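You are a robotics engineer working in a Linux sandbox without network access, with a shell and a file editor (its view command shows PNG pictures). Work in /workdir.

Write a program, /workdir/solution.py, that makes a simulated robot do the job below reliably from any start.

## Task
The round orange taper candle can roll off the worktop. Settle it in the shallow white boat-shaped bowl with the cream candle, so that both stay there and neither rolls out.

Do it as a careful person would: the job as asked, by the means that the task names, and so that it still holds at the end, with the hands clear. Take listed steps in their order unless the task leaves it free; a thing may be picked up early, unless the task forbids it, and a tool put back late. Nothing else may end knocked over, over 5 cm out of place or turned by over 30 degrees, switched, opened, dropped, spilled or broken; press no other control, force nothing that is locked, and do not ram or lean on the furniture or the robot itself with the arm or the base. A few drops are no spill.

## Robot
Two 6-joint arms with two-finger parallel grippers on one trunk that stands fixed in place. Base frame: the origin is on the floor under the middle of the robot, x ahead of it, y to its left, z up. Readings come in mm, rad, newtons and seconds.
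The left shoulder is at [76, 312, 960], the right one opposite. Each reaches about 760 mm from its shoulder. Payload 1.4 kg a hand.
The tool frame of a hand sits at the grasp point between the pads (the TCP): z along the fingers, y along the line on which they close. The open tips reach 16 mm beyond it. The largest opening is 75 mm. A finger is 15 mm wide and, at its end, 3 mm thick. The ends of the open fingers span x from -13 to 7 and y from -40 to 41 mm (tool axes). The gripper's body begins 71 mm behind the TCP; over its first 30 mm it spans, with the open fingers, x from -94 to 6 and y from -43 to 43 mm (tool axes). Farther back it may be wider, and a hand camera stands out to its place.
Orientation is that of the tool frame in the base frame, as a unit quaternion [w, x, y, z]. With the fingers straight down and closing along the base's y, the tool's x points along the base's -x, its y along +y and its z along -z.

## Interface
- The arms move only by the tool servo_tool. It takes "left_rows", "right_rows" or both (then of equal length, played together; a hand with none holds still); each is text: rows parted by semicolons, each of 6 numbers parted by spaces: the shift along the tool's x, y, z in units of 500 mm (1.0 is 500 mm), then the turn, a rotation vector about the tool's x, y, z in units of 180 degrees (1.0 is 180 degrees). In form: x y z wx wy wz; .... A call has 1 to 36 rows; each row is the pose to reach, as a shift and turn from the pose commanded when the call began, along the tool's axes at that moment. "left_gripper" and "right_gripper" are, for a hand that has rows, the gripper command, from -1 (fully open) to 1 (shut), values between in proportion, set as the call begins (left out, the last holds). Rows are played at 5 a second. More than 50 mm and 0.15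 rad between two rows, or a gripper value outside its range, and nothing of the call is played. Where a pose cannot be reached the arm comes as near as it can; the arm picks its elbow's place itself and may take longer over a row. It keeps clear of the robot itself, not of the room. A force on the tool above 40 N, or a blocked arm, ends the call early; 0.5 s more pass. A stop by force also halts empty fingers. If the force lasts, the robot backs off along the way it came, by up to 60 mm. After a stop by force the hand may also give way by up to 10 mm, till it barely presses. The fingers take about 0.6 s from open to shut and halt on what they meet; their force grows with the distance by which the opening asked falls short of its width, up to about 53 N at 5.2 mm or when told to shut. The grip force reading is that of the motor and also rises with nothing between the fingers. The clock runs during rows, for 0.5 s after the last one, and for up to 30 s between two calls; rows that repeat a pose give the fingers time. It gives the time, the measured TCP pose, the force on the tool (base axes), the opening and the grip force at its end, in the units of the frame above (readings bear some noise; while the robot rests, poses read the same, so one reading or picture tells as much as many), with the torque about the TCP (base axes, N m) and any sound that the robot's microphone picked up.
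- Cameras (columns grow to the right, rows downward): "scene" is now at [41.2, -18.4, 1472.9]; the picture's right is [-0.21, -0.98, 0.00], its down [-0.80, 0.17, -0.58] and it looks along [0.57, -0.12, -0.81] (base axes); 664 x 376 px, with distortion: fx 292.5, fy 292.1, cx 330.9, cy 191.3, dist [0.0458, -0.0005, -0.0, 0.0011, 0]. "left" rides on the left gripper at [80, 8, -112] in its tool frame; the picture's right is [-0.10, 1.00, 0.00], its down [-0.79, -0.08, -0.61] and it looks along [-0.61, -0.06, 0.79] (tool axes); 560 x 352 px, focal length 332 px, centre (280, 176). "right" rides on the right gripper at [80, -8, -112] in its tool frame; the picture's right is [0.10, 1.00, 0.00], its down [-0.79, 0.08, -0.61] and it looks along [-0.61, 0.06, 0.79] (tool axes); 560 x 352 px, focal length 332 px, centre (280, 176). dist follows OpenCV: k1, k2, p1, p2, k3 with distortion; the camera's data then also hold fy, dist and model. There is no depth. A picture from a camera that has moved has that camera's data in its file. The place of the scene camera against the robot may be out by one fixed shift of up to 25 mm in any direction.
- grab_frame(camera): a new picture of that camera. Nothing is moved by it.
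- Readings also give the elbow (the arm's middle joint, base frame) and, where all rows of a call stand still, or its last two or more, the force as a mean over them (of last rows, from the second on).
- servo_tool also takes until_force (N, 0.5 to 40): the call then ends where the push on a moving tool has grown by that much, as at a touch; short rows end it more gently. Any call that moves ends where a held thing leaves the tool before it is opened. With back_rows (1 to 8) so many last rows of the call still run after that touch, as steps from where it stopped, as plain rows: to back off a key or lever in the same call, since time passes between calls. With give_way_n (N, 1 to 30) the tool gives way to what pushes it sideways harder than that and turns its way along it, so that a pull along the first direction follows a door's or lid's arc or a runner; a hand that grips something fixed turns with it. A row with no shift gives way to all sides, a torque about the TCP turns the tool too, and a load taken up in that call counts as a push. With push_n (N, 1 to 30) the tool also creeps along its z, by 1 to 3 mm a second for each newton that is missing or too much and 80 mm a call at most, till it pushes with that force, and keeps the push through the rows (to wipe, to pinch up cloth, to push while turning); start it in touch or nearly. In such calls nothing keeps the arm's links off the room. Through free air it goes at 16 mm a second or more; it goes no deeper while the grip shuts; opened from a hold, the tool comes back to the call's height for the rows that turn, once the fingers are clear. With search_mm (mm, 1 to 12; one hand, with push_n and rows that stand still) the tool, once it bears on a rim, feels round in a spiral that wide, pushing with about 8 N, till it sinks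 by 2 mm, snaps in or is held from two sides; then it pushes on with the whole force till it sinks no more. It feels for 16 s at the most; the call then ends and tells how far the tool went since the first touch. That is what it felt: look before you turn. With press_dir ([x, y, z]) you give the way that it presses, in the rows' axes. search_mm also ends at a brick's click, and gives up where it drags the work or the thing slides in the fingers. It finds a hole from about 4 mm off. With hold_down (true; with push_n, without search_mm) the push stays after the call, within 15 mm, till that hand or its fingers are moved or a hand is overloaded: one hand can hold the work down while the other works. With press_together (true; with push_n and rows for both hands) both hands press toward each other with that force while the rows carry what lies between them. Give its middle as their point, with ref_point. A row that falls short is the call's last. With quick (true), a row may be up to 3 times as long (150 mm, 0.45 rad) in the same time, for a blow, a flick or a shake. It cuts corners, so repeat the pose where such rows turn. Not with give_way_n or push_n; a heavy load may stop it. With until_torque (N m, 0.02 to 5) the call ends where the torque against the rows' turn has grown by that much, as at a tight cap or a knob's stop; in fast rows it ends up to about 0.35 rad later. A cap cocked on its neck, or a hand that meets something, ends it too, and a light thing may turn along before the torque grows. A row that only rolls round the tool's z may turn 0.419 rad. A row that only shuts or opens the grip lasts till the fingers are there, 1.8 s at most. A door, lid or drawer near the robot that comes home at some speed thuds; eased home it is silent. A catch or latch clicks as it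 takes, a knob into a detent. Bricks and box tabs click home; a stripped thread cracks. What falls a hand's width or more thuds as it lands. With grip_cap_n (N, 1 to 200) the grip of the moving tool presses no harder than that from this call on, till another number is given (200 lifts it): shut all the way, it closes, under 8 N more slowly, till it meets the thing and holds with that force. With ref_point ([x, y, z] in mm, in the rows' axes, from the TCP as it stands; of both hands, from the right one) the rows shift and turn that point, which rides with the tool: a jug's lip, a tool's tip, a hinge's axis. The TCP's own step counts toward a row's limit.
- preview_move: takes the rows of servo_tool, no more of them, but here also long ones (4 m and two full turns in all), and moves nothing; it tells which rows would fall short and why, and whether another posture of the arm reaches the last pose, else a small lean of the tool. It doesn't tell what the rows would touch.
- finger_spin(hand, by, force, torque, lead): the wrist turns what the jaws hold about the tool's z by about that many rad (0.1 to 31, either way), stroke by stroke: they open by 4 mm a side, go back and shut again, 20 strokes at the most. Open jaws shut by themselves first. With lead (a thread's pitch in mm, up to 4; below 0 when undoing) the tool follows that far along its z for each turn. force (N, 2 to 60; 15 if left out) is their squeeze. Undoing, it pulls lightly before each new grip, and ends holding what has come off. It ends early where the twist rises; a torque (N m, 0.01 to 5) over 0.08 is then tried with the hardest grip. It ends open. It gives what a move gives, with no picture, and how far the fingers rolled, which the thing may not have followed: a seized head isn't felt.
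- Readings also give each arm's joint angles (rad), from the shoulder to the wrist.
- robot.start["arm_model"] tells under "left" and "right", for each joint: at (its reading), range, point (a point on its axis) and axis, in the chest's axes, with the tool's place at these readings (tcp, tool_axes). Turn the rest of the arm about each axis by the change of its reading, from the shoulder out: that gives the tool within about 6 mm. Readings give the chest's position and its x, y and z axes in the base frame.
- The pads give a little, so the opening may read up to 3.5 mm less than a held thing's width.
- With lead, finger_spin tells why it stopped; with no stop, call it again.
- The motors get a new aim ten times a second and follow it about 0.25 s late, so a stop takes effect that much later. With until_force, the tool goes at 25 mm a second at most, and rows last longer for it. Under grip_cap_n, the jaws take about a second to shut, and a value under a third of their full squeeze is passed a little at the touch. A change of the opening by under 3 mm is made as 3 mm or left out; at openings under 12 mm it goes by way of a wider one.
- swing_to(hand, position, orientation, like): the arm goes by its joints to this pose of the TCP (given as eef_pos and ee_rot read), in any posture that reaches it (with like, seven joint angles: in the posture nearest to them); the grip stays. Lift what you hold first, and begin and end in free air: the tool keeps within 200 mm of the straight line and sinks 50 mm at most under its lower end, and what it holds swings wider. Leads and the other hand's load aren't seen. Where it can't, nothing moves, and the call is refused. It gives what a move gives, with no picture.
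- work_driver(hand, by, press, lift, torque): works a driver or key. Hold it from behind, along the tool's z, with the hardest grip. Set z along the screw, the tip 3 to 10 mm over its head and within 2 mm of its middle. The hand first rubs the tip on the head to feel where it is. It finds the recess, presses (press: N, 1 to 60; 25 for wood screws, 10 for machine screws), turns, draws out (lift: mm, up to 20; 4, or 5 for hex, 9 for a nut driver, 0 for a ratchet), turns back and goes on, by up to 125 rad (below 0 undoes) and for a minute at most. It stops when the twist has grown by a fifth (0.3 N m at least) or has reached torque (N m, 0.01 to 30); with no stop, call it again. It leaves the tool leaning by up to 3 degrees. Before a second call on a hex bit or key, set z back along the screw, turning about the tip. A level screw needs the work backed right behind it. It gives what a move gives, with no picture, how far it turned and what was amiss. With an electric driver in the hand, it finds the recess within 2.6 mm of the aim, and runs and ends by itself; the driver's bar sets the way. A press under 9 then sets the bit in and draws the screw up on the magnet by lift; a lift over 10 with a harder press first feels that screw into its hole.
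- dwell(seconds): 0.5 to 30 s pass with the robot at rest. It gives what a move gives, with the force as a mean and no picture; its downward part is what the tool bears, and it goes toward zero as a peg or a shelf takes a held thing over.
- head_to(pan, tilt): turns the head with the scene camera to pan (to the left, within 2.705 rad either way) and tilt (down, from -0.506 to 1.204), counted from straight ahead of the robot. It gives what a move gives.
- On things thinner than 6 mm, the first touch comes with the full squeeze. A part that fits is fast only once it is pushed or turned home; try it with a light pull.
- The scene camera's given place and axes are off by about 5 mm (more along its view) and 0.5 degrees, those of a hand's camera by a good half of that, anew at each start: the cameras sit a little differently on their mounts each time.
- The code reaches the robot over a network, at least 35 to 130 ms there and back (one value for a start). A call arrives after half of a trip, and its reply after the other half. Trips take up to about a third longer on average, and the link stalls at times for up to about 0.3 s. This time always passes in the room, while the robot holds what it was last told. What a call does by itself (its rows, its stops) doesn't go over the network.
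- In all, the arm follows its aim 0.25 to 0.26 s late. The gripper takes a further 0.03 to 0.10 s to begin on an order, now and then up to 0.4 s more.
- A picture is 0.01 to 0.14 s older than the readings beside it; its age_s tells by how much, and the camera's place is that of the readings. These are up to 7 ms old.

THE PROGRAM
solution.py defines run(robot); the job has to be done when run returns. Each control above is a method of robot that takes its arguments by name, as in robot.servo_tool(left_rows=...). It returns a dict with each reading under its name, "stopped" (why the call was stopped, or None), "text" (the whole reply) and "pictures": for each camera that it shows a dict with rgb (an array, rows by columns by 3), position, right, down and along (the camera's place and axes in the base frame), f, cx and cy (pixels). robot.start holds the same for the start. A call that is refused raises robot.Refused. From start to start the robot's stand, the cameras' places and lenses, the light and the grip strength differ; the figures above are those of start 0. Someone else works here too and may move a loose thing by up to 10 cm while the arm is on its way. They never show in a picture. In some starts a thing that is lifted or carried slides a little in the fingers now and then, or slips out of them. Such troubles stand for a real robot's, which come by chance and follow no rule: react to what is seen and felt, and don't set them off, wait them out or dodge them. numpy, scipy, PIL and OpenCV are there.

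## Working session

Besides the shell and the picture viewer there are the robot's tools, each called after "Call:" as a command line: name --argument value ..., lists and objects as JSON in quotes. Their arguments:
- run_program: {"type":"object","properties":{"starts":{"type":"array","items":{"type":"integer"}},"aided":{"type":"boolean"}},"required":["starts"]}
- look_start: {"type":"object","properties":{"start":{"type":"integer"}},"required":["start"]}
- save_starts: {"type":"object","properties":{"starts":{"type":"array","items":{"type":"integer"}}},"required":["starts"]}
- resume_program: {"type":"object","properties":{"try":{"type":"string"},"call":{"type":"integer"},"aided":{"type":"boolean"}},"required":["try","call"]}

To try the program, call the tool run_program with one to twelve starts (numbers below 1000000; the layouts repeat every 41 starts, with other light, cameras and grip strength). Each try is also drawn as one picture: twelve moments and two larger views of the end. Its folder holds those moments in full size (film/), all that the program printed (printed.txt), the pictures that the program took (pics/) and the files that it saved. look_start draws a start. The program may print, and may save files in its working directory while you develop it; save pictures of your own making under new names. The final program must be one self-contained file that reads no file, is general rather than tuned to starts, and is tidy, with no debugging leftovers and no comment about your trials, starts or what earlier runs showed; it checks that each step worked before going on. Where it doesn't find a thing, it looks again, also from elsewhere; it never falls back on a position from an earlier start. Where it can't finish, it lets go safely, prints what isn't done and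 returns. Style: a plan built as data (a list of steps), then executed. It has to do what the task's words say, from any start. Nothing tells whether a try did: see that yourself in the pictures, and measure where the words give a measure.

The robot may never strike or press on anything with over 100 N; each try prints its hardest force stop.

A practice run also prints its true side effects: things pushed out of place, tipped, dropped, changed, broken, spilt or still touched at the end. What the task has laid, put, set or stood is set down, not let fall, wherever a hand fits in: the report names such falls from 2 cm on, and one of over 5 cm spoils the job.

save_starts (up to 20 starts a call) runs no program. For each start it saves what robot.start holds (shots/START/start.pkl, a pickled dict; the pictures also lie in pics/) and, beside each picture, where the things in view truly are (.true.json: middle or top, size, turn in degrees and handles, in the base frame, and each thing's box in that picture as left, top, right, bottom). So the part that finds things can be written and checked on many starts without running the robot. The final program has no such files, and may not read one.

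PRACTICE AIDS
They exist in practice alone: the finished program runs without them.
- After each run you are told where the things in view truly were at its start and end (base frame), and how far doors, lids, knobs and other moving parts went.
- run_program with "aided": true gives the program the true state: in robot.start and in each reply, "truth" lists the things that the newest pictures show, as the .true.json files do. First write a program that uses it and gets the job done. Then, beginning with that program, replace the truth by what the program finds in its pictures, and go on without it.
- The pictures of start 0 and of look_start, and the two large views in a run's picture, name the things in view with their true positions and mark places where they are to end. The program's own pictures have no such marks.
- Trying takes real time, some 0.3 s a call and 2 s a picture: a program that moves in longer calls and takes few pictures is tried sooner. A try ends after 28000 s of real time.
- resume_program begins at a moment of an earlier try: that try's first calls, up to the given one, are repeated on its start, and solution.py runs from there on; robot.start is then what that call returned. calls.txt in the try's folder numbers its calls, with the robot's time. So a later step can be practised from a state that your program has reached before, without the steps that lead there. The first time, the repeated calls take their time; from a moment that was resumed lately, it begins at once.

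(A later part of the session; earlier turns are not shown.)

```bash
cd /workdir/dev && cat p3_plan.py
```

```text
# ------------------------------------------------------------------ planning

APPROACH_GAP, RELEASE_GAP = 42.0, 32.0      # finger openings
HOVER = 60.0                                # back along the fingers, before and after a grip
HAND_ROOM, CANDLE_ROOM = 18.0, 2.5          # clearances wished for in the bowl
RELEASE_HEIGHT = 54.0                       # of the candle's middle in the bowl, just above where it rests
BALANCE_POINT = -15.0                       # along the candle
EDGE_MARGIN, SPOT_ROOM = 75.0, 30.0         # from a candle that is laid down: to the edge, to other things
TOLERABLE = 10.0                            # the cost, in mm of clearance missed, up to which a pose will do

# A grip: place along the candle, and pitch of the fingers against it.
# A lay: middle, azimuth and slope of the candle, and the hand's roll about it.
GRIP_LOW, GRIP_HIGH = np.array([-85, 8 * DEG]), np.array([60, 40 * DEG])
GRIP_SPREAD, LAY_SPREAD = np.array([10, 3 * DEG]), np.array([5, 5, 2, 4 * DEG, 2 * DEG, 5 * DEG])
LAY_LIMIT = np.array([np.inf] * 4 + [20 * DEG, 60 * DEG])
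LYING_ROLL = 12 * DEG


def tool_for(line, roll, hold):
    """The tool poses that bring the held candle to these lines."""
    values = line_values(*line)
    rot = (euler("ZYX", values[..., 3], -values[..., 4], roll)
           @ inverse(euler("ZYX", hold[..., 3], -hold[..., 4], np.pi)))
    return line[0] - rotate(rot, hold[..., :3]), rot


def between(low, high, count):
    return RNG.uniform(low, high, (count, len(low)))


def around(centre, spread, count):
    return centre + RNG.normal(size=(count, len(centre))) * spread * np.linspace(0, 2, count)[:, None]


def stretch(q):
    """The cost of an arm that is nearly straight."""
    return 15 * short(q[:, 2], 0.75) + 60 * short(q[:, 2], 0.6)


def least(clearances, *ignored):
    return np.min([value for name, value in clearances.items() if name not in ignored], 0)


class Planner:
    """Searches poses and routes for reach and clearance, in the room as the belief has it."""

    def __init__(self, belief):
        self.belief, self.bowl_distance = belief, BowlField()
        self.mounts = {}
        for side in SIDES:
            data, tool = belief.reading["pictures"][side], belief.hand(side)
            self.mounts[side] = (into(tool, np.array([data["position"]]))[0, 0],
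                                 tool[1][0].T @ np.array([data[key] for key in ("right", "down", "along")]).T)
        self.head = np.array(belief.reading["pictures"]["scene"]["position"])

    def links(self, side, q):
        return self.belief.chains[side].true_links(np.atleast_2d(q), self.belief[side])

    def solve(self, side, at, tool, seed=None):
        return self.belief.chains[side].solve(at, tool, self.belief[side], seed)

    def shifted(self, side, q, shift):
        """The joints that shift the tool from where these joints put it."""
        at, tool = self.links(side, q)[:2]
        return self.solve(side, at + shift, tool, q)[0][0]

    def arm(self, side, q, gap, every=1):
        """Centres and radii of spheres round the hand and arm; the small ones may be thinned out."""
        at, tool, *joints = self.links(side, q)
        hand = np.concatenate(list(hand_parts(gap).values()))
        hand = hand[(np.arange(len(hand)) % every == 0) | (hand[:, 3] > 20) | (hand[:, 2] == FINGER[0][0])]
        return np.concatenate([out_of((at, tool), hand[:, :3]), arm_centres(*joints)], 1), np.r_[hand[:, 3], ARM_RADII]

    def clearances(self, side, centres, radii):
        """By obstacle, the least clearance of each set of spheres. Whatever stands farther back on the
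        worktop than the bowl's middle is not looked at, and is avoided as a whole."""
        belief = self.belief
        worktop, bowl = belief.frame("worktop"), belief.frame("bowl")
        x, y, z = np.moveaxis(into(worktop, centres), -1, 0)
        in_bowl = into(bowl, centres)
        beside_bowl = (np.linalg.norm(in_bowl[..., :2] / BOWL_RADII, axis=-1) - 1) * BOWL_RADII[1]
        other = SIDES[side == "right"]
        at, tool, joints, _ = (part[0] for part in self.links(other, belief.joints(other)))
        distances = {
            "worktop": corner_distance(-x, z),
            "cabinet": corner_distance(-x, y),
            "back": corner_distance(into(worktop, bowl[0])[0, 0, 0] + 45 - x, 15 - beside_bowl),
            "bowl": self.bowl_distance(in_bowl) - BOWL_WALL / 2,
            "other forearm": rod_distance(centres, joints[2], joints[3], [55]),
            "other hand": rod_distance(centres, joints[3], at, [60, 75, 45]),
            "other camera": rod_distance(centres, joints[5], at + tool @ self.mounts[other][0], [40])}
        for thing in belief.known & ({"cream"} if belief.holder else {"cream", "candle"}):
            distances[thing] = rod_distance(centres, *candle_spine(*belief.line(thing))[0, [0, -1]], CANDLE_R)
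        return {name: (distance - radii).min(-1) for name, distance in distances.items()}

    def clear_above(self, side, centres, radii, rises):
        """The clearances of spheres that also have to pass through these heights above."""
        return self.clearances(side, np.concatenate([centres + rise * UP for rise in rises], 1),
                               np.tile(radii, len(rises)))

    # Costs are in mm of clearance missed.

    def rate_lying(self, side, line, roll, hold):
        """Joints and cost of the hand at a candle on the worktop."""
        at, tool = tool_for(line, roll, hold)
        q, miss = self.solve(side, at, tool)
        miss_above = self.solve(side, at - HOVER * tool[..., 2], tool, q)[1]
        centres, radii = self.arm(side, q, APPROACH_GAP, 3)
        room = self.clearances(side, centres, radii)
        return q, (2 * miss + 0.5 * miss_above + stretch(q) + 3 * short(room["worktop"], 0)
                   + short(least(room, "worktop", "candle", "back"), 22) + 0.2 * short(room["back"], 0))

    def rate_in_bowl(self, side, lays, hold):
        """Joints and cost of the hand that holds the candle at these lays in the bowl's frame."""
        line = carried(self.belief.frame("bowl"), line_of(lays))
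        q, miss = self.solve(side, *tool_for(line, lays[:, 5], hold))
        room = least(self.clear_above(side, *self.arm(side, q, RELEASE_GAP), (0, 20)), "candle")
        return q, 2 * miss + stretch(q) + short(room, HAND_ROOM) + self.rate_lay(side, lays)

    def rate_lay(self, side, lays):
        spine = candle_spine(*line_of(lays))
        share, wall, rim = bowl_section(spine)
        outside = (short(spine[..., 2], wall) + short(rim - 10, spine[..., 2]) + 100 * short(0.95, share)).max(1)
        room = self.clear_above(side, out_of(self.belief.frame("bowl"), spine), CANDLE_R, (0, 15, 30, 45, 60))
        return (3 * short(np.minimum(room["bowl"], room["cream"]), CANDLE_ROOM) + 3 * outside
                + 0.1 * lays[:, 2] - 0.1 * RELEASE_HEIGHT + 0.7 * short(RELEASE_HEIGHT, lays[:, 2]))

    def fitting_lays(self, side, count):
        lays = between([-40, -45, 35, -np.pi, -12 * DEG, -50 * DEG], [40, 45, 66, np.pi, 12 * DEG, 50 * DEG], 5 * count)
        return lays[np.argsort(self.rate_lay(side, lays))[:count]]

    def plan_bowl(self, side, from_where_it_lies):
        """The best hold and lay for setting the candle into the bowl, and their cost."""
        line = self.belief.line("candle")
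        low, high = np.r_[-LAY_LIMIT, GRIP_LOW, -LYING_ROLL], np.r_[LAY_LIMIT, GRIP_HIGH, LYING_ROLL]
        spread = np.r_[LAY_SPREAD, GRIP_SPREAD, 3 * DEG]

        def search(flip, crowd, rounds):
            def cost(v):
                hold = hold_for(v[:, 6:8], flip)
                total = self.rate_in_bowl(side, v[:, :6], hold)[1] + 0.02 * np.abs(v[:, 6] - BALANCE_POINT)
                return total + (self.rate_lying(side, line, v[:, 8], hold)[1] if from_where_it_lies else 0)
            best, value = evolve(cost, crowd, spread, rounds, low, high)
            return value, flip, best

        lays = self.fitting_lays(side, 2400)
        crowd = np.c_[lays, between(low[6:], high[6:], len(lays))]
        forward = carried(self.belief.frame("bowl"), line_of(lays))[1] @ [1, 0.4, 0] < 0
        families = [search(flip, crowd[(forward == (flip > 0)) & (np.abs(crowd[:, 6] - along) < 24)], 7)
                    for flip in (1, -1) for along in (-60, -12, 36)]
        value, flip, best = min((search(flip, around(best, spread, 200), 18)
                                 for _, flip, best in sorted(families, key=lambda result: result[0])[:3]),
                                key=lambda result: result[0])
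        return hold_for(best[None, 6:8], flip)[0], best[:6], value

    def goal_in_bowl(self, side, lay):
        """For the candle as it is held now: the joints, the lay and its cost, beginning near the given lay."""
        hold = self.belief["candle"]

        def cost(v):
            return self.rate_in_bowl(side, v, hold)[1] + 0.05 * np.abs((v - lay) / LAY_SPREAD).sum(1)
        best, value = evolve(cost, around(lay, LAY_SPREAD, 300), LAY_SPREAD / 2, 10, -LAY_LIMIT, LAY_LIMIT)
        return self.rate_in_bowl(side, best[None], hold)[0][0], best, value

    def goal_lying(self, side, line, hold):
        """The joints for a hold at a candle on the worktop, and their cost."""
        rolls = np.linspace(-LYING_ROLL, LYING_ROLL, 25)
        q, cost = self.rate_lying(side, line, rolls, hold)
        best = np.argmin(cost + 5 * np.abs(rolls))
        return q[best], cost[best]

    def lying_line(self, spots):
        """From rows of place and azimuth in the worktop's frame."""
        values = np.c_[spots[:, :2], np.full(len(spots), LYING_HEIGHT), spots[:, 2], np.full(len(spots), LYING_SLOPE)]
        return carried(self.belief.frame("worktop"), line_of(values))

    def room_at(self, spots):
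        """The clearance of a candle that comes down onto these spots."""
        room = self.clear_above("right", candle_spine(*self.lying_line(spots)), CANDLE_R, (0, 45, 90))
        return least(room, "worktop", "candle", "other hand", "other camera", "other forearm")

    def plan_spot(self, side, hold):
        """A safe spot on the worktop, near the candle and square to the edge, that suits this hold."""
        here = into(self.belief.frame("worktop"), self.belief.line("candle")[0])[0, 0, :2]

        def cost(v):
            q, misfit = self.rate_lying(side, self.lying_line(v), np.zeros(len(v)), hold)
            return (misfit + 10 * short(q[:, 2], 1.0) + short(self.room_at(v), SPOT_ROOM)
                    + 100 * short(np.abs(np.cos(v[:, 2])), 0.93) + 0.01 * np.hypot(*(v[:, :2] - here).T))
        low, high = np.array([EDGE_MARGIN, 100, -2 * np.pi]), np.array([250, 800, 2 * np.pi])
        return evolve(cost, between(low, high, 2500), np.array([8, 8, 4 * DEG]), 12, low, high)[0]

    def plan_shift(self, side, spot):
        """The best hold for bringing the candle from where it is to a spot on the worktop, and its cost."""
        lines = self.belief.line("candle"), self.lying_line(spot[None])
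        low, high = np.r_[GRIP_LOW, -LYING_ROLL, -LYING_ROLL], np.r_[GRIP_HIGH + [30, 0], LYING_ROLL, LYING_ROLL]
        results = []
        for flip in (1, -1):
            def cost(v):
                hold = hold_for(v[:, :2], flip)
                return (sum(self.rate_lying(side, line, roll, hold)[1] for line, roll in zip(lines, v[:, 2:].T))
                        + 0.03 * np.abs(v[:, 0] - BALANCE_POINT))
            best, value = evolve(cost, between(low, high, 600), np.r_[GRIP_SPREAD, 3 * DEG, 3 * DEG], 8, low, high)
            results.append((hold_for(best[None, :2], flip)[0], value))
        return min(results, key=lambda result: result[1])

    def plan_view(self, side, target, unlike=()):
        """Joints from which the hand's camera has the target in the part of its picture that the fingers
        leave free, from above, without hiding it from the head."""
        chain, now = self.belief.chains[side], self.belief.joints(side)
        sight = rotate(self.mounts[side][1], unit(np.array([0, -0.27, 1])))

        def cost(q):
            at, tool = self.links(side, q)[:2]
            ray = target - at - rotate(tool, self.mounts[side][0])
            centres, radii = self.arm(side, q, FULL_OPENING, 6)
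            hiding = (rod_distance(centres, self.head, target, [0, 150]) - radii).min(1)
            return (300 * np.linalg.norm(unit(ray) - rotate(tool, sight), axis=1)
                    + 0.15 * np.abs(np.linalg.norm(ray, axis=1) - 360) + 100 * short(-unit(ray)[:, 2], 0.65)
                    + 2 * short(least(self.clearances(side, centres, radii)), 70) + 0.6 * short(hiding, 0)
                    + 3 * np.abs(q - now).sum(1) + sum(40 * short(np.abs(q - old).max(1), 1.0) for old in unlike))
        low = np.maximum(chain.low, [-0.3, -0.6, 0, -0.5, 0.6, -1.7])
        high = np.minimum(chain.high, [1.3, 1, 2.3, 2, 2.5, 1.7])
        return evolve(cost, between(low, high, 3000), np.full(6, 0.1), 16, low, high)[0]

    def room_along(self, side, paths, gap):
        """The clearance of the arm and of what it holds, at each point of a stack of joint paths."""
        q = paths.reshape(-1, 6)
        centres, radii = self.arm(side, q, gap, 6)
        if self.belief.holder == side:
            spine = candle_spine(*carried(self.links(side, q)[:2], line_of(self.belief["candle"])))
            some = [0, *range(1, len(CANDLE_R), 2)]
            centres, radii = np.concatenate([centres, spine[:, some]], 1), np.r_[radii, CANDLE_R[some]]
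        return least(self.clearances(side, centres, radii)).reshape(paths.shape[:-1])

    def plan_step_back(self, side, distance):
        """Joints a short way back along the fingers, or as near to that way as is clear."""
        start = self.belief.joints(side)
        at, tool = self.links(side, start)[:2]
        leans = np.r_[np.zeros((1, 3)), between([-0.4, -0.4, 0], [0.4, 0.4, 1.2], 150)]
        ends = at + distance * unit(leans - tool[0, :, 2])
        q, miss = self.solve(side, ends, np.tile(tool, (len(ends), 1, 1)), start)
        room = self.room_along(side, np.linspace(np.tile(start, (len(q), 1)), q, 6, axis=1), self.belief.gap(side))
        return q[np.argmin((short(room, 20) ** 2).mean(1) / 10 + 0.2 * miss + np.linalg.norm(leans, axis=1))]

    def plan_route(self, side, goal, gap, margin):
        """Joint waypoints to the goal that keep the margin where they can, or None if there is no way."""
        chain, start = self.belief.chains[side], self.belief.joints(side)

        def paths(vias, count=7):
            corners = [np.tile(start, (len(vias), 1)), vias[:, :6], vias[:, 6:], np.tile(goal, (len(vias), 1))]
            return np.concatenate([np.linspace(a, b, count, endpoint=False, axis=1)
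                                   for a, b in zip(corners, corners[1:])] + [corners[-1][:, None]], 1)

        def cost(vias):
            path = paths(vias)
            steps = np.linalg.norm(np.diff(path, axis=1) * [500, 500, 400, 220, 200, 120], axis=2)
            tight = (short(self.room_along(side, path, gap), margin) / margin) ** 3
            return (steps * (1 + 6 * (tight[:, 1:] + tight[:, :-1])) + steps ** 2 / 200).sum(1)

        best = np.r_[(2 * start + goal) / 3, (start + 2 * goal) / 3]
        room = self.room_along(side, paths(best[None], 14), gap)[0]
        needed = min(room[0], room[-1], 0.5 * margin)
        if room.min() < margin:
            ends = np.tile([start, goal], (60, 1))
            at, tool = self.links(side, ends)[:2]
            raised = self.solve(side, at + between([-50, -20, 0], [10, 20, 130], len(at)), tool, ends)[0]
            crowd = np.r_[best[None], raised.reshape(-1, 12)]
            best = evolve(cost, crowd, np.full(12, 0.06), 12, np.tile(chain.low, 2), np.tile(chain.high, 2))[0]
            room = self.room_along(side, paths(best[None], 14), gap)[0]
        return paths(best[None], 30)[0] if room.min() > needed - 3 else None
```

```bash
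cd /workdir/dev && cat p4_job.py
```

```text
# ------------------------------------------------------------------ the job

BRISK, CAREFUL, SLOW = 26.0, 14.0, 5.0      # mm a row
ROWS_PER_CALL, ROUNDS = 34, 24
HELD_GAPS = (7.0, 24.0)
JOINT_LAG = np.array([0.13, 0.5, 0.2, 0.2, 0.2, 0.2]) * DEG     # friction holds a joint back by at least this
SETTLED = np.array([2.0, 1.2])              # across and in height
LIGHT_PUSH = 8.0                            # how far the aim may lie beyond what the hand touches
HEAD_SWEEP = [(-0.2, 0.85), (0.25, 0.95), (-0.6, 0.9), (0.6, 0.95)]


class Setback(Exception):
    """A step did not work out, so that the job has to be looked at afresh."""


def gripper_for(gap):
    return 1 - 2 * gap / FULL_OPENING


def path_lengths(at, tool):
    """The way covered up to each pose, with turns counted at a hand's length."""
    turns = Rotation.from_matrix(tool[1:] @ inverse(tool[:-1])).magnitude()
    return np.r_[0, np.cumsum(np.maximum(np.linalg.norm(np.diff(at, axis=0), axis=1), 220 * turns) + 1e-6)]


class Job:
    def __init__(self, robot):
        self.robot = robot
        self.belief = Belief(robot.start)
        self.planner = Planner(self.belief)
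        self.rest = {side: self.belief.joints(side) for side in SIDES}
        self.lead = {side: np.zeros(6) for side in SIDES}       # of each joint's aim, against its friction
        self.calibrated = set()     # arms whose errors have been measured
        self.low_hand = None        # a hand that is down among the things
        self.surveyed = False       # whether the belief shows the things as they are now

    # Moving

    def send(self, side, path, **options):
        """One call that takes the tool through the poses of these joints."""
        belief = self.belief
        chain, start = belief.chains[side], belief.joints(side)
        leads = [self.lead[side]]
        for step in np.diff(np.r_[start[None], path], axis=0):
            leads.append(np.clip(leads[-1] + 10 * step, -JOINT_LAG, JOINT_LAG))
        self.lead[side] = leads[-1]
        at, tool = chain.links(np.r_[start[None], path] + leads - leads[0])[:2]
        rows = np.c_[(at[1:] - at[0]) @ tool[0] / 500, Rotation.from_matrix(tool[0].T @ tool[1:]).as_rotvec() / np.pi]
        text = "; ".join(" ".join(f"{value:.5f}" for value in row) for row in rows)
        belief.reading = self.robot.servo_tool(**{side + "_rows": text}, **options)
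        belief.loosen(side, ARM_DRIFT * np.sqrt(np.abs(belief.joints(side) - start).max()))
        if belief.reading["stopped"]:
            self.set_fingers(side, None)
        self.check_hold()
        if belief.reading["stopped"]:
            raise Setback(f"the {side} arm was stopped: {belief.reading['stopped']}")

    def check_hold(self):
        belief = self.belief
        if belief.holder and not HELD_GAPS[0] < belief.gap(belief.holder) < HELD_GAPS[1]:
            belief.let_go(FREE_CANDLE_DOUBT)
            belief.known.discard("candle")
            raise Setback("the candle is not in the fingers")

    def set_fingers(self, side, gap):
        """Open or shut to this gap (None: as last told), and give the fingers time."""
        order = {} if gap is None else {side + "_gripper": gripper_for(gap)}
        self.belief.reading = self.robot.servo_tool(**{side + "_rows": "; ".join(["0 0 0 0 0 0"] * 5)}, **order)

    def follow(self, side, path, pace, stop_short=0.0):
        """Along a joint path, up to the given way before its end."""
        lengths = path_lengths(*self.belief.chains[side].links(path)[:2])
        way = lengths[-1] - stop_short
        if way > 0:
            marks = np.linspace(0, way, int(way / pace) + 2)[1:]
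            rows = np.stack([np.interp(marks, lengths, column) for column in path.T], 1)
            for part in np.array_split(rows, len(rows) // ROWS_PER_CALL + 1):
                self.send(side, np.r_[part, part[-1:], part[-1:]])

    def glide(self, side, goal):
        self.follow(side, np.linspace(self.belief.joints(side), goal, 12), SLOW)

    def settle(self, side, goal):
        """Make up for the arm's sag with the shoulder alone, so that no other joint sticks and slips.
        What does not yield to a light push is left as it is."""
        target, lost_way = self.planner.links(side, goal)[0][0], 0
        for _ in range(5):
            q = self.belief.joints(side)
            at, _, points, axes = (part[0] for part in self.planner.links(side, q))
            effect = np.cross(axes[:2], at - points[:2])
            levers = np.linalg.norm(effect, axis=1)
            miss = effect @ (target - at) / levers
            miss[np.abs(miss) < SETTLED] = 0
            if not miss.any() or lost_way > LIGHT_PUSH:
                return
            q[:2] += miss / levers
            self.send(side, np.array([q] * 3))
            lost_way += np.abs((q - self.belief.joints(side))[:2] * levers).max()

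    def descend(self, side, goal):
        """Straight to joints nearby, coming to rest from above."""
        self.glide(side, self.planner.shifted(side, goal, 4 * UP))
        self.settle(side, goal)

    def back_off(self, side, distance):
        """Up a little, so that the hand does not dip as it sets off, then back along the fingers."""
        self.settle(side, self.planner.shifted(side, self.belief.joints(side), 5 * UP))
        self.glide(side, self.planner.plan_step_back(side, distance))

    def travel(self, side, goal, margin, pace, stop_short=0.0):
        for _ in range(3):
            route = self.planner.plan_route(side, goal, self.belief.gap(side), margin)
            if route is not None:
                return self.follow(side, route, pace, stop_short)
        raise Setback(f"no clear way for the {side} arm")

    # Looking

    def look(self, *cameras):
        """Refine the belief with a picture from each camera; gives the things that they confirm."""
        self.belief.allow_for_nudges()
        seen = set()
        for camera in cameras:
            data = self.robot.grab_frame(camera=camera)["pictures"][camera]
            seen |= absorb(Picture(camera, data, self.belief))
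        return seen

    def look_for_candle(self, side):
        """A lying candle has to show in the hand's camera; for a held one the head's will do."""
        for _ in range(2):
            from_head, from_hand = self.look("scene"), self.look(side)
            if "candle" in from_hand or "candle" in from_head and self.belief.holder:
                return from_head | from_hand
            self.set_fingers(side, None)
            self.check_hold()
        raise Setback("the candle is not to be seen")

    def view(self, side, target, unlike=()):
        """Take the hand's camera to where it overlooks the target, and look."""
        self.travel(side, self.planner.plan_view(side, target, unlike), 50, BRISK)
        return self.look("scene", side)

    def bowl_middle(self):
        return self.belief.frame("bowl")[0][0] + 0.7 * BOWL_HEIGHT * UP

    def bowl_side(self):
        """The arm whose shoulder is nearer to the bowl."""
        return min(SIDES, key=lambda side: np.linalg.norm(self.belief.chains[side].points[1] - self.bowl_middle()))

    def in_bowl(self, thing):
        """Whether a candle's weight and lower end lie well within the bowl."""
        spine = into(self.belief.frame("bowl"), candle_spine(*self.belief.line(thing)))[0]
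        points = np.array([spine[np.argmin(np.abs(CANDLE_X - BALANCE_POINT))], spine[np.argmin(spine[:, 2])]])
        share, _, rim = bowl_section(points)
        return bool((share < 0.85).all() and (points[:, 2] < rim - [0, 20]).all())

    # Steps

    def survey(self):
        """Find all the things: with the head as it is, then turned, then with a hand's camera."""
        belief = self.belief
        seen = self.look("scene", *(side for side in SIDES if side in self.calibrated))
        for pan, tilt in HEAD_SWEEP + HEAD_SWEEP[:1]:
            if seen.issuperset(THINGS[:3]) and "worktop" in belief.known:
                break
            belief.reading = self.robot.head_to(pan=pan, tilt=tilt)
            belief.loosen("scene", DOUBT["scene"] * [0.15, 0.15, 0.15, 1, 1, 1])
            seen |= self.look("scene")
        if belief.known.issuperset({"bowl", "worktop"}):
            side, views = self.bowl_side(), []
            for shift in np.array([[0, 0, 0], [-125, 250, 0], [0, 0, 0]]):
                if seen.issuperset(THINGS[:3]):
                    break
                views.append(belief.joints(side))
                seen |= self.view(side, self.bowl_middle() + belief.frame("worktop")[1][0] @ shift, views)
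        lost = [thing for thing in THINGS if thing not in (belief.known if thing == "worktop" else seen)]
        if lost:
            belief.known.difference_update(lost)
            raise Setback("not found: " + ", ".join(lost))
        self.surveyed = True

    def calibrate(self, side):
        """Measure the arm's errors by looking at the bowl with its camera."""
        tried = []
        for _ in range(3):
            self.travel(side, self.planner.plan_view(side, self.bowl_middle(), tried), 50, BRISK)
            self.look("scene")
            if "bowl" in self.look(side):
                return self.calibrated.add(side)
            tried.append(self.belief.joints(side))
        raise Setback(f"the {side} hand's camera does not find the bowl")

    def reach(self, side, hold):
        """Bring the open fingers round the candle, looking on the way down."""
        belief, planner = self.belief, self.planner

        def pose(back):
            goal, cost = planner.goal_lying(side, belief.line("candle"), hold)
            if cost > 2 * TOLERABLE:
                raise Setback("the candle has moved out of the way of this grip")
            return planner.shifted(side, goal, -back * planner.links(side, goal)[1][0, :, 2])

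        def error():
            """Of the fingers against the candle: along it, across, in height, and the turn at 100 mm."""
            middle, axis = (part[0] for part in carried(undone(belief.hand(side)), belief.line("candle")))
            wished, along = line_of(hold)
            miss = (middle + axis * ((FINGER_CORNER - middle) @ axis)
                    - wished - along * ((FINGER_CORNER - wished) @ along))
            return np.abs([(middle - wished) @ along, miss[1], miss @ np.cross(along, [0, 1, 0]), 100 * axis[1]])

        self.set_fingers(side, APPROACH_GAP)
        self.low_hand = side
        self.travel(side, pose(HOVER), 40, BRISK)
        self.look_for_candle(side)
        if (error() > [HOVER + 10, 20, HOVER + 20, 20]).any():
            raise Setback("the candle has moved")
        for move, back in ((self.descend, 25), (self.descend, 0), (self.settle, 0), (self.settle, 0)):
            move(side, pose(back))
            self.look_for_candle(side)
            if (error() < [8, 3, 1.8, 6]).all():
                return
            if (error() > [back + 25, 9, back + 10, 20]).any():
                break
        if (error() > [12, 7, 3, 10]).any():
            raise Setback("the fingers are not round the candle")

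    def grip(self, side):
        self.set_fingers(side, 0)
        self.belief.take(side)
        self.check_hold()

    def lift(self, side):
        self.back_off(side, 25)
        self.look_for_candle(side)

    def lower_into_bowl(self, side, lay):
        """Carry the candle to just above where it will rest, looking on the way."""
        belief, planner = self.belief, self.planner
        for stop_short, slack in ((110, 0), (35, 0), (0, 5), (0, 8), (0, 11)):
            goal, lay, cost = planner.goal_in_bowl(side, lay)
            if cost > 1.5 * TOLERABLE:
                raise Setback("as the candle is held now, the hand has no room in the bowl")
            if stop_short:
                self.travel(side, goal, 28, CAREFUL, stop_short)
            else:
                self.travel(side, planner.shifted(side, goal, 4 * UP), 10, SLOW)
                self.settle(side, goal)
            if "bowl" not in self.look_for_candle(side):
                raise Setback("the bowl is not to be seen")
            height = belief.line("candle")[0][0, 2] - belief["height"][0]
            if not stop_short and self.in_bowl("candle") and height < max(lay[2], RELEASE_HEIGHT) + slack:
                return
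        raise Setback("the candle did not get down into the bowl")

    def lower_onto_worktop(self, side, spot):
        belief, planner = self.belief, self.planner
        line = planner.lying_line(spot[None])
        for stop_short in (20, 0, 0):
            if planner.room_at(spot[None])[0] < SPOT_ROOM / 4:
                raise Setback("the spot for the candle is not free")
            goal = planner.goal_lying(side, line, belief["candle"])[0]
            self.travel(side, planner.shifted(side, goal, 4 * UP), 15, CAREFUL if stop_short else SLOW, stop_short)
            if not stop_short:
                self.settle(side, goal)
            self.look_for_candle(side)
            if not stop_short and belief.line("candle")[0][0, 2] < line[0][0, 2] + 3:
                return
        raise Setback("the candle did not get down onto the worktop")

    def open_up(self, side):
        self.set_fingers(side, max(RELEASE_GAP, self.belief.gap(side)))
        if self.belief.gap(side) < RELEASE_GAP - 5:
            raise Setback("the fingers did not open")

    def release(self, side):
        self.open_up(side)
        self.belief.let_go(FREE_CANDLE_DOUBT)
        self.surveyed = False

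    def withdraw(self, side):
        self.back_off(side, HOVER)
        self.low_hand = None

    def stand_by(self, side):
        """The arm that serves the bowl overlooks it; the other goes back to where it was."""
        goal = self.planner.plan_view(side, self.bowl_middle()) if side == self.bowl_side() else self.rest[side]
        self.travel(side, goal, 45, BRISK)

    def stays_at_rest(self):
        """Whether both candles lie in the bowl, and still lie so a while later."""
        def spines():
            return np.array([candle_spine(*self.belief.line(thing))[0] for thing in ("candle", "cream")])
        before = spines()
        self.belief.reading = self.robot.dwell(seconds=3)
        seen = self.look("scene", self.bowl_side())
        return (seen.issuperset({"candle", "cream"}) and np.linalg.norm(spines() - before, axis=-1).max() < 8
                and self.in_bowl("candle") and self.in_bowl("cream"))

    # Plans

    def picking(self, side, hold):
        return [(self.reach, side, hold), (self.grip, side), (self.lift, side)]

    def leaving(self, side):
        return [(self.release, side), (self.withdraw, side), (self.stand_by, side), (self.survey,)]

    def plan(self):
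        """The next steps, as a list of (action, arguments...); empty when the job is done."""
        belief, planner = self.belief, self.planner
        if belief.holder:
            return self.plan_for_held_candle(belief.holder)
        if self.low_hand:
            side = self.low_hand
            return [(self.open_up, side), (self.withdraw, side), (self.stand_by, side), (self.survey,)]
        if not self.surveyed:
            return [(self.survey,)]
        side = self.bowl_side()
        if side not in self.calibrated:
            return [(self.calibrate, side)]
        if self.in_bowl("candle"):
            return [] if self.stays_at_rest() else [(self.survey,)]
        hold, lay, cost = planner.plan_bowl(side, True)
        if cost < TOLERABLE:
            return self.picking(side, hold) + [(self.lower_into_bowl, side, lay)] + self.leaving(side)

        # The grip that suits the bowl is out of reach where the candle lies: shift the candle first.
        hold, _, cost = planner.plan_bowl(side, False)
        spot = planner.plan_spot(side, hold)
        shifts = {mover: planner.plan_shift(mover, spot) for mover in SIDES}
        mover = min(SIDES, key=lambda name: shifts[name][1] + 4 * (name != side))
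        if max(cost, shifts[mover][1]) > 1.5 * TOLERABLE:
            raise Setback("the candle or the bowl is out of reach")
        if mover not in self.calibrated:
            return [(self.calibrate, mover)]
        return self.picking(mover, shifts[mover][0]) + [(self.lower_onto_worktop, mover, spot)] + self.leaving(mover)

    def plan_for_held_candle(self, side):
        """Into the bowl if that is in sight and the hold allows it, else back onto the worktop."""
        if "bowl" in self.look("scene", side):
            lays = self.planner.fitting_lays(side, 1500)
            lay = lays[np.argmin(self.planner.rate_in_bowl(side, lays, self.belief["candle"])[1])]
            for _ in range(3):
                _, lay, cost = self.planner.goal_in_bowl(side, lay)
            if cost < TOLERABLE:
                return [(self.lower_into_bowl, side, lay)] + self.leaving(side)
        return self.laying_down(side) + self.leaving(side)

    def laying_down(self, side):
        return [(self.lower_onto_worktop, side, self.planner.plan_spot(side, self.belief["candle"]))]

    def plan_to_give_up(self):
        """The steps that leave the hands empty and clear."""
        side = self.low_hand
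        if self.belief.holder:
            return self.laying_down(side) + [(self.release, side), (self.withdraw, side)]
        return [(self.open_up, side), (self.withdraw, side)] if side else []


def execute(job, plan, rounds):
    """Plan and carry out the steps, afresh after each setback. Gives None once the plan is empty,
    else the last trouble."""
    trouble = "too many steps"
    for _ in range(rounds):
        try:
            steps = plan()
            if not steps:
                return None
            for action, *arguments in steps:
                action(*arguments)
        except (Setback, job.robot.Refused) as setback:
            job.surveyed, trouble = False, str(setback)
            print("Setback:", trouble)
    return trouble


def run(robot):
    job = Job(robot)
    trouble = execute(job, job.plan, ROUNDS)
    if trouble is None:
        print("Done: both candles lie at rest in the bowl.")
        return
    print(f"Not done: the orange candle is not known to rest in the bowl with the cream one ({trouble}).")
    if execute(job, job.plan_to_give_up, 5):
        print("Not done: the hand found no safe way to let go and move clear.")
```

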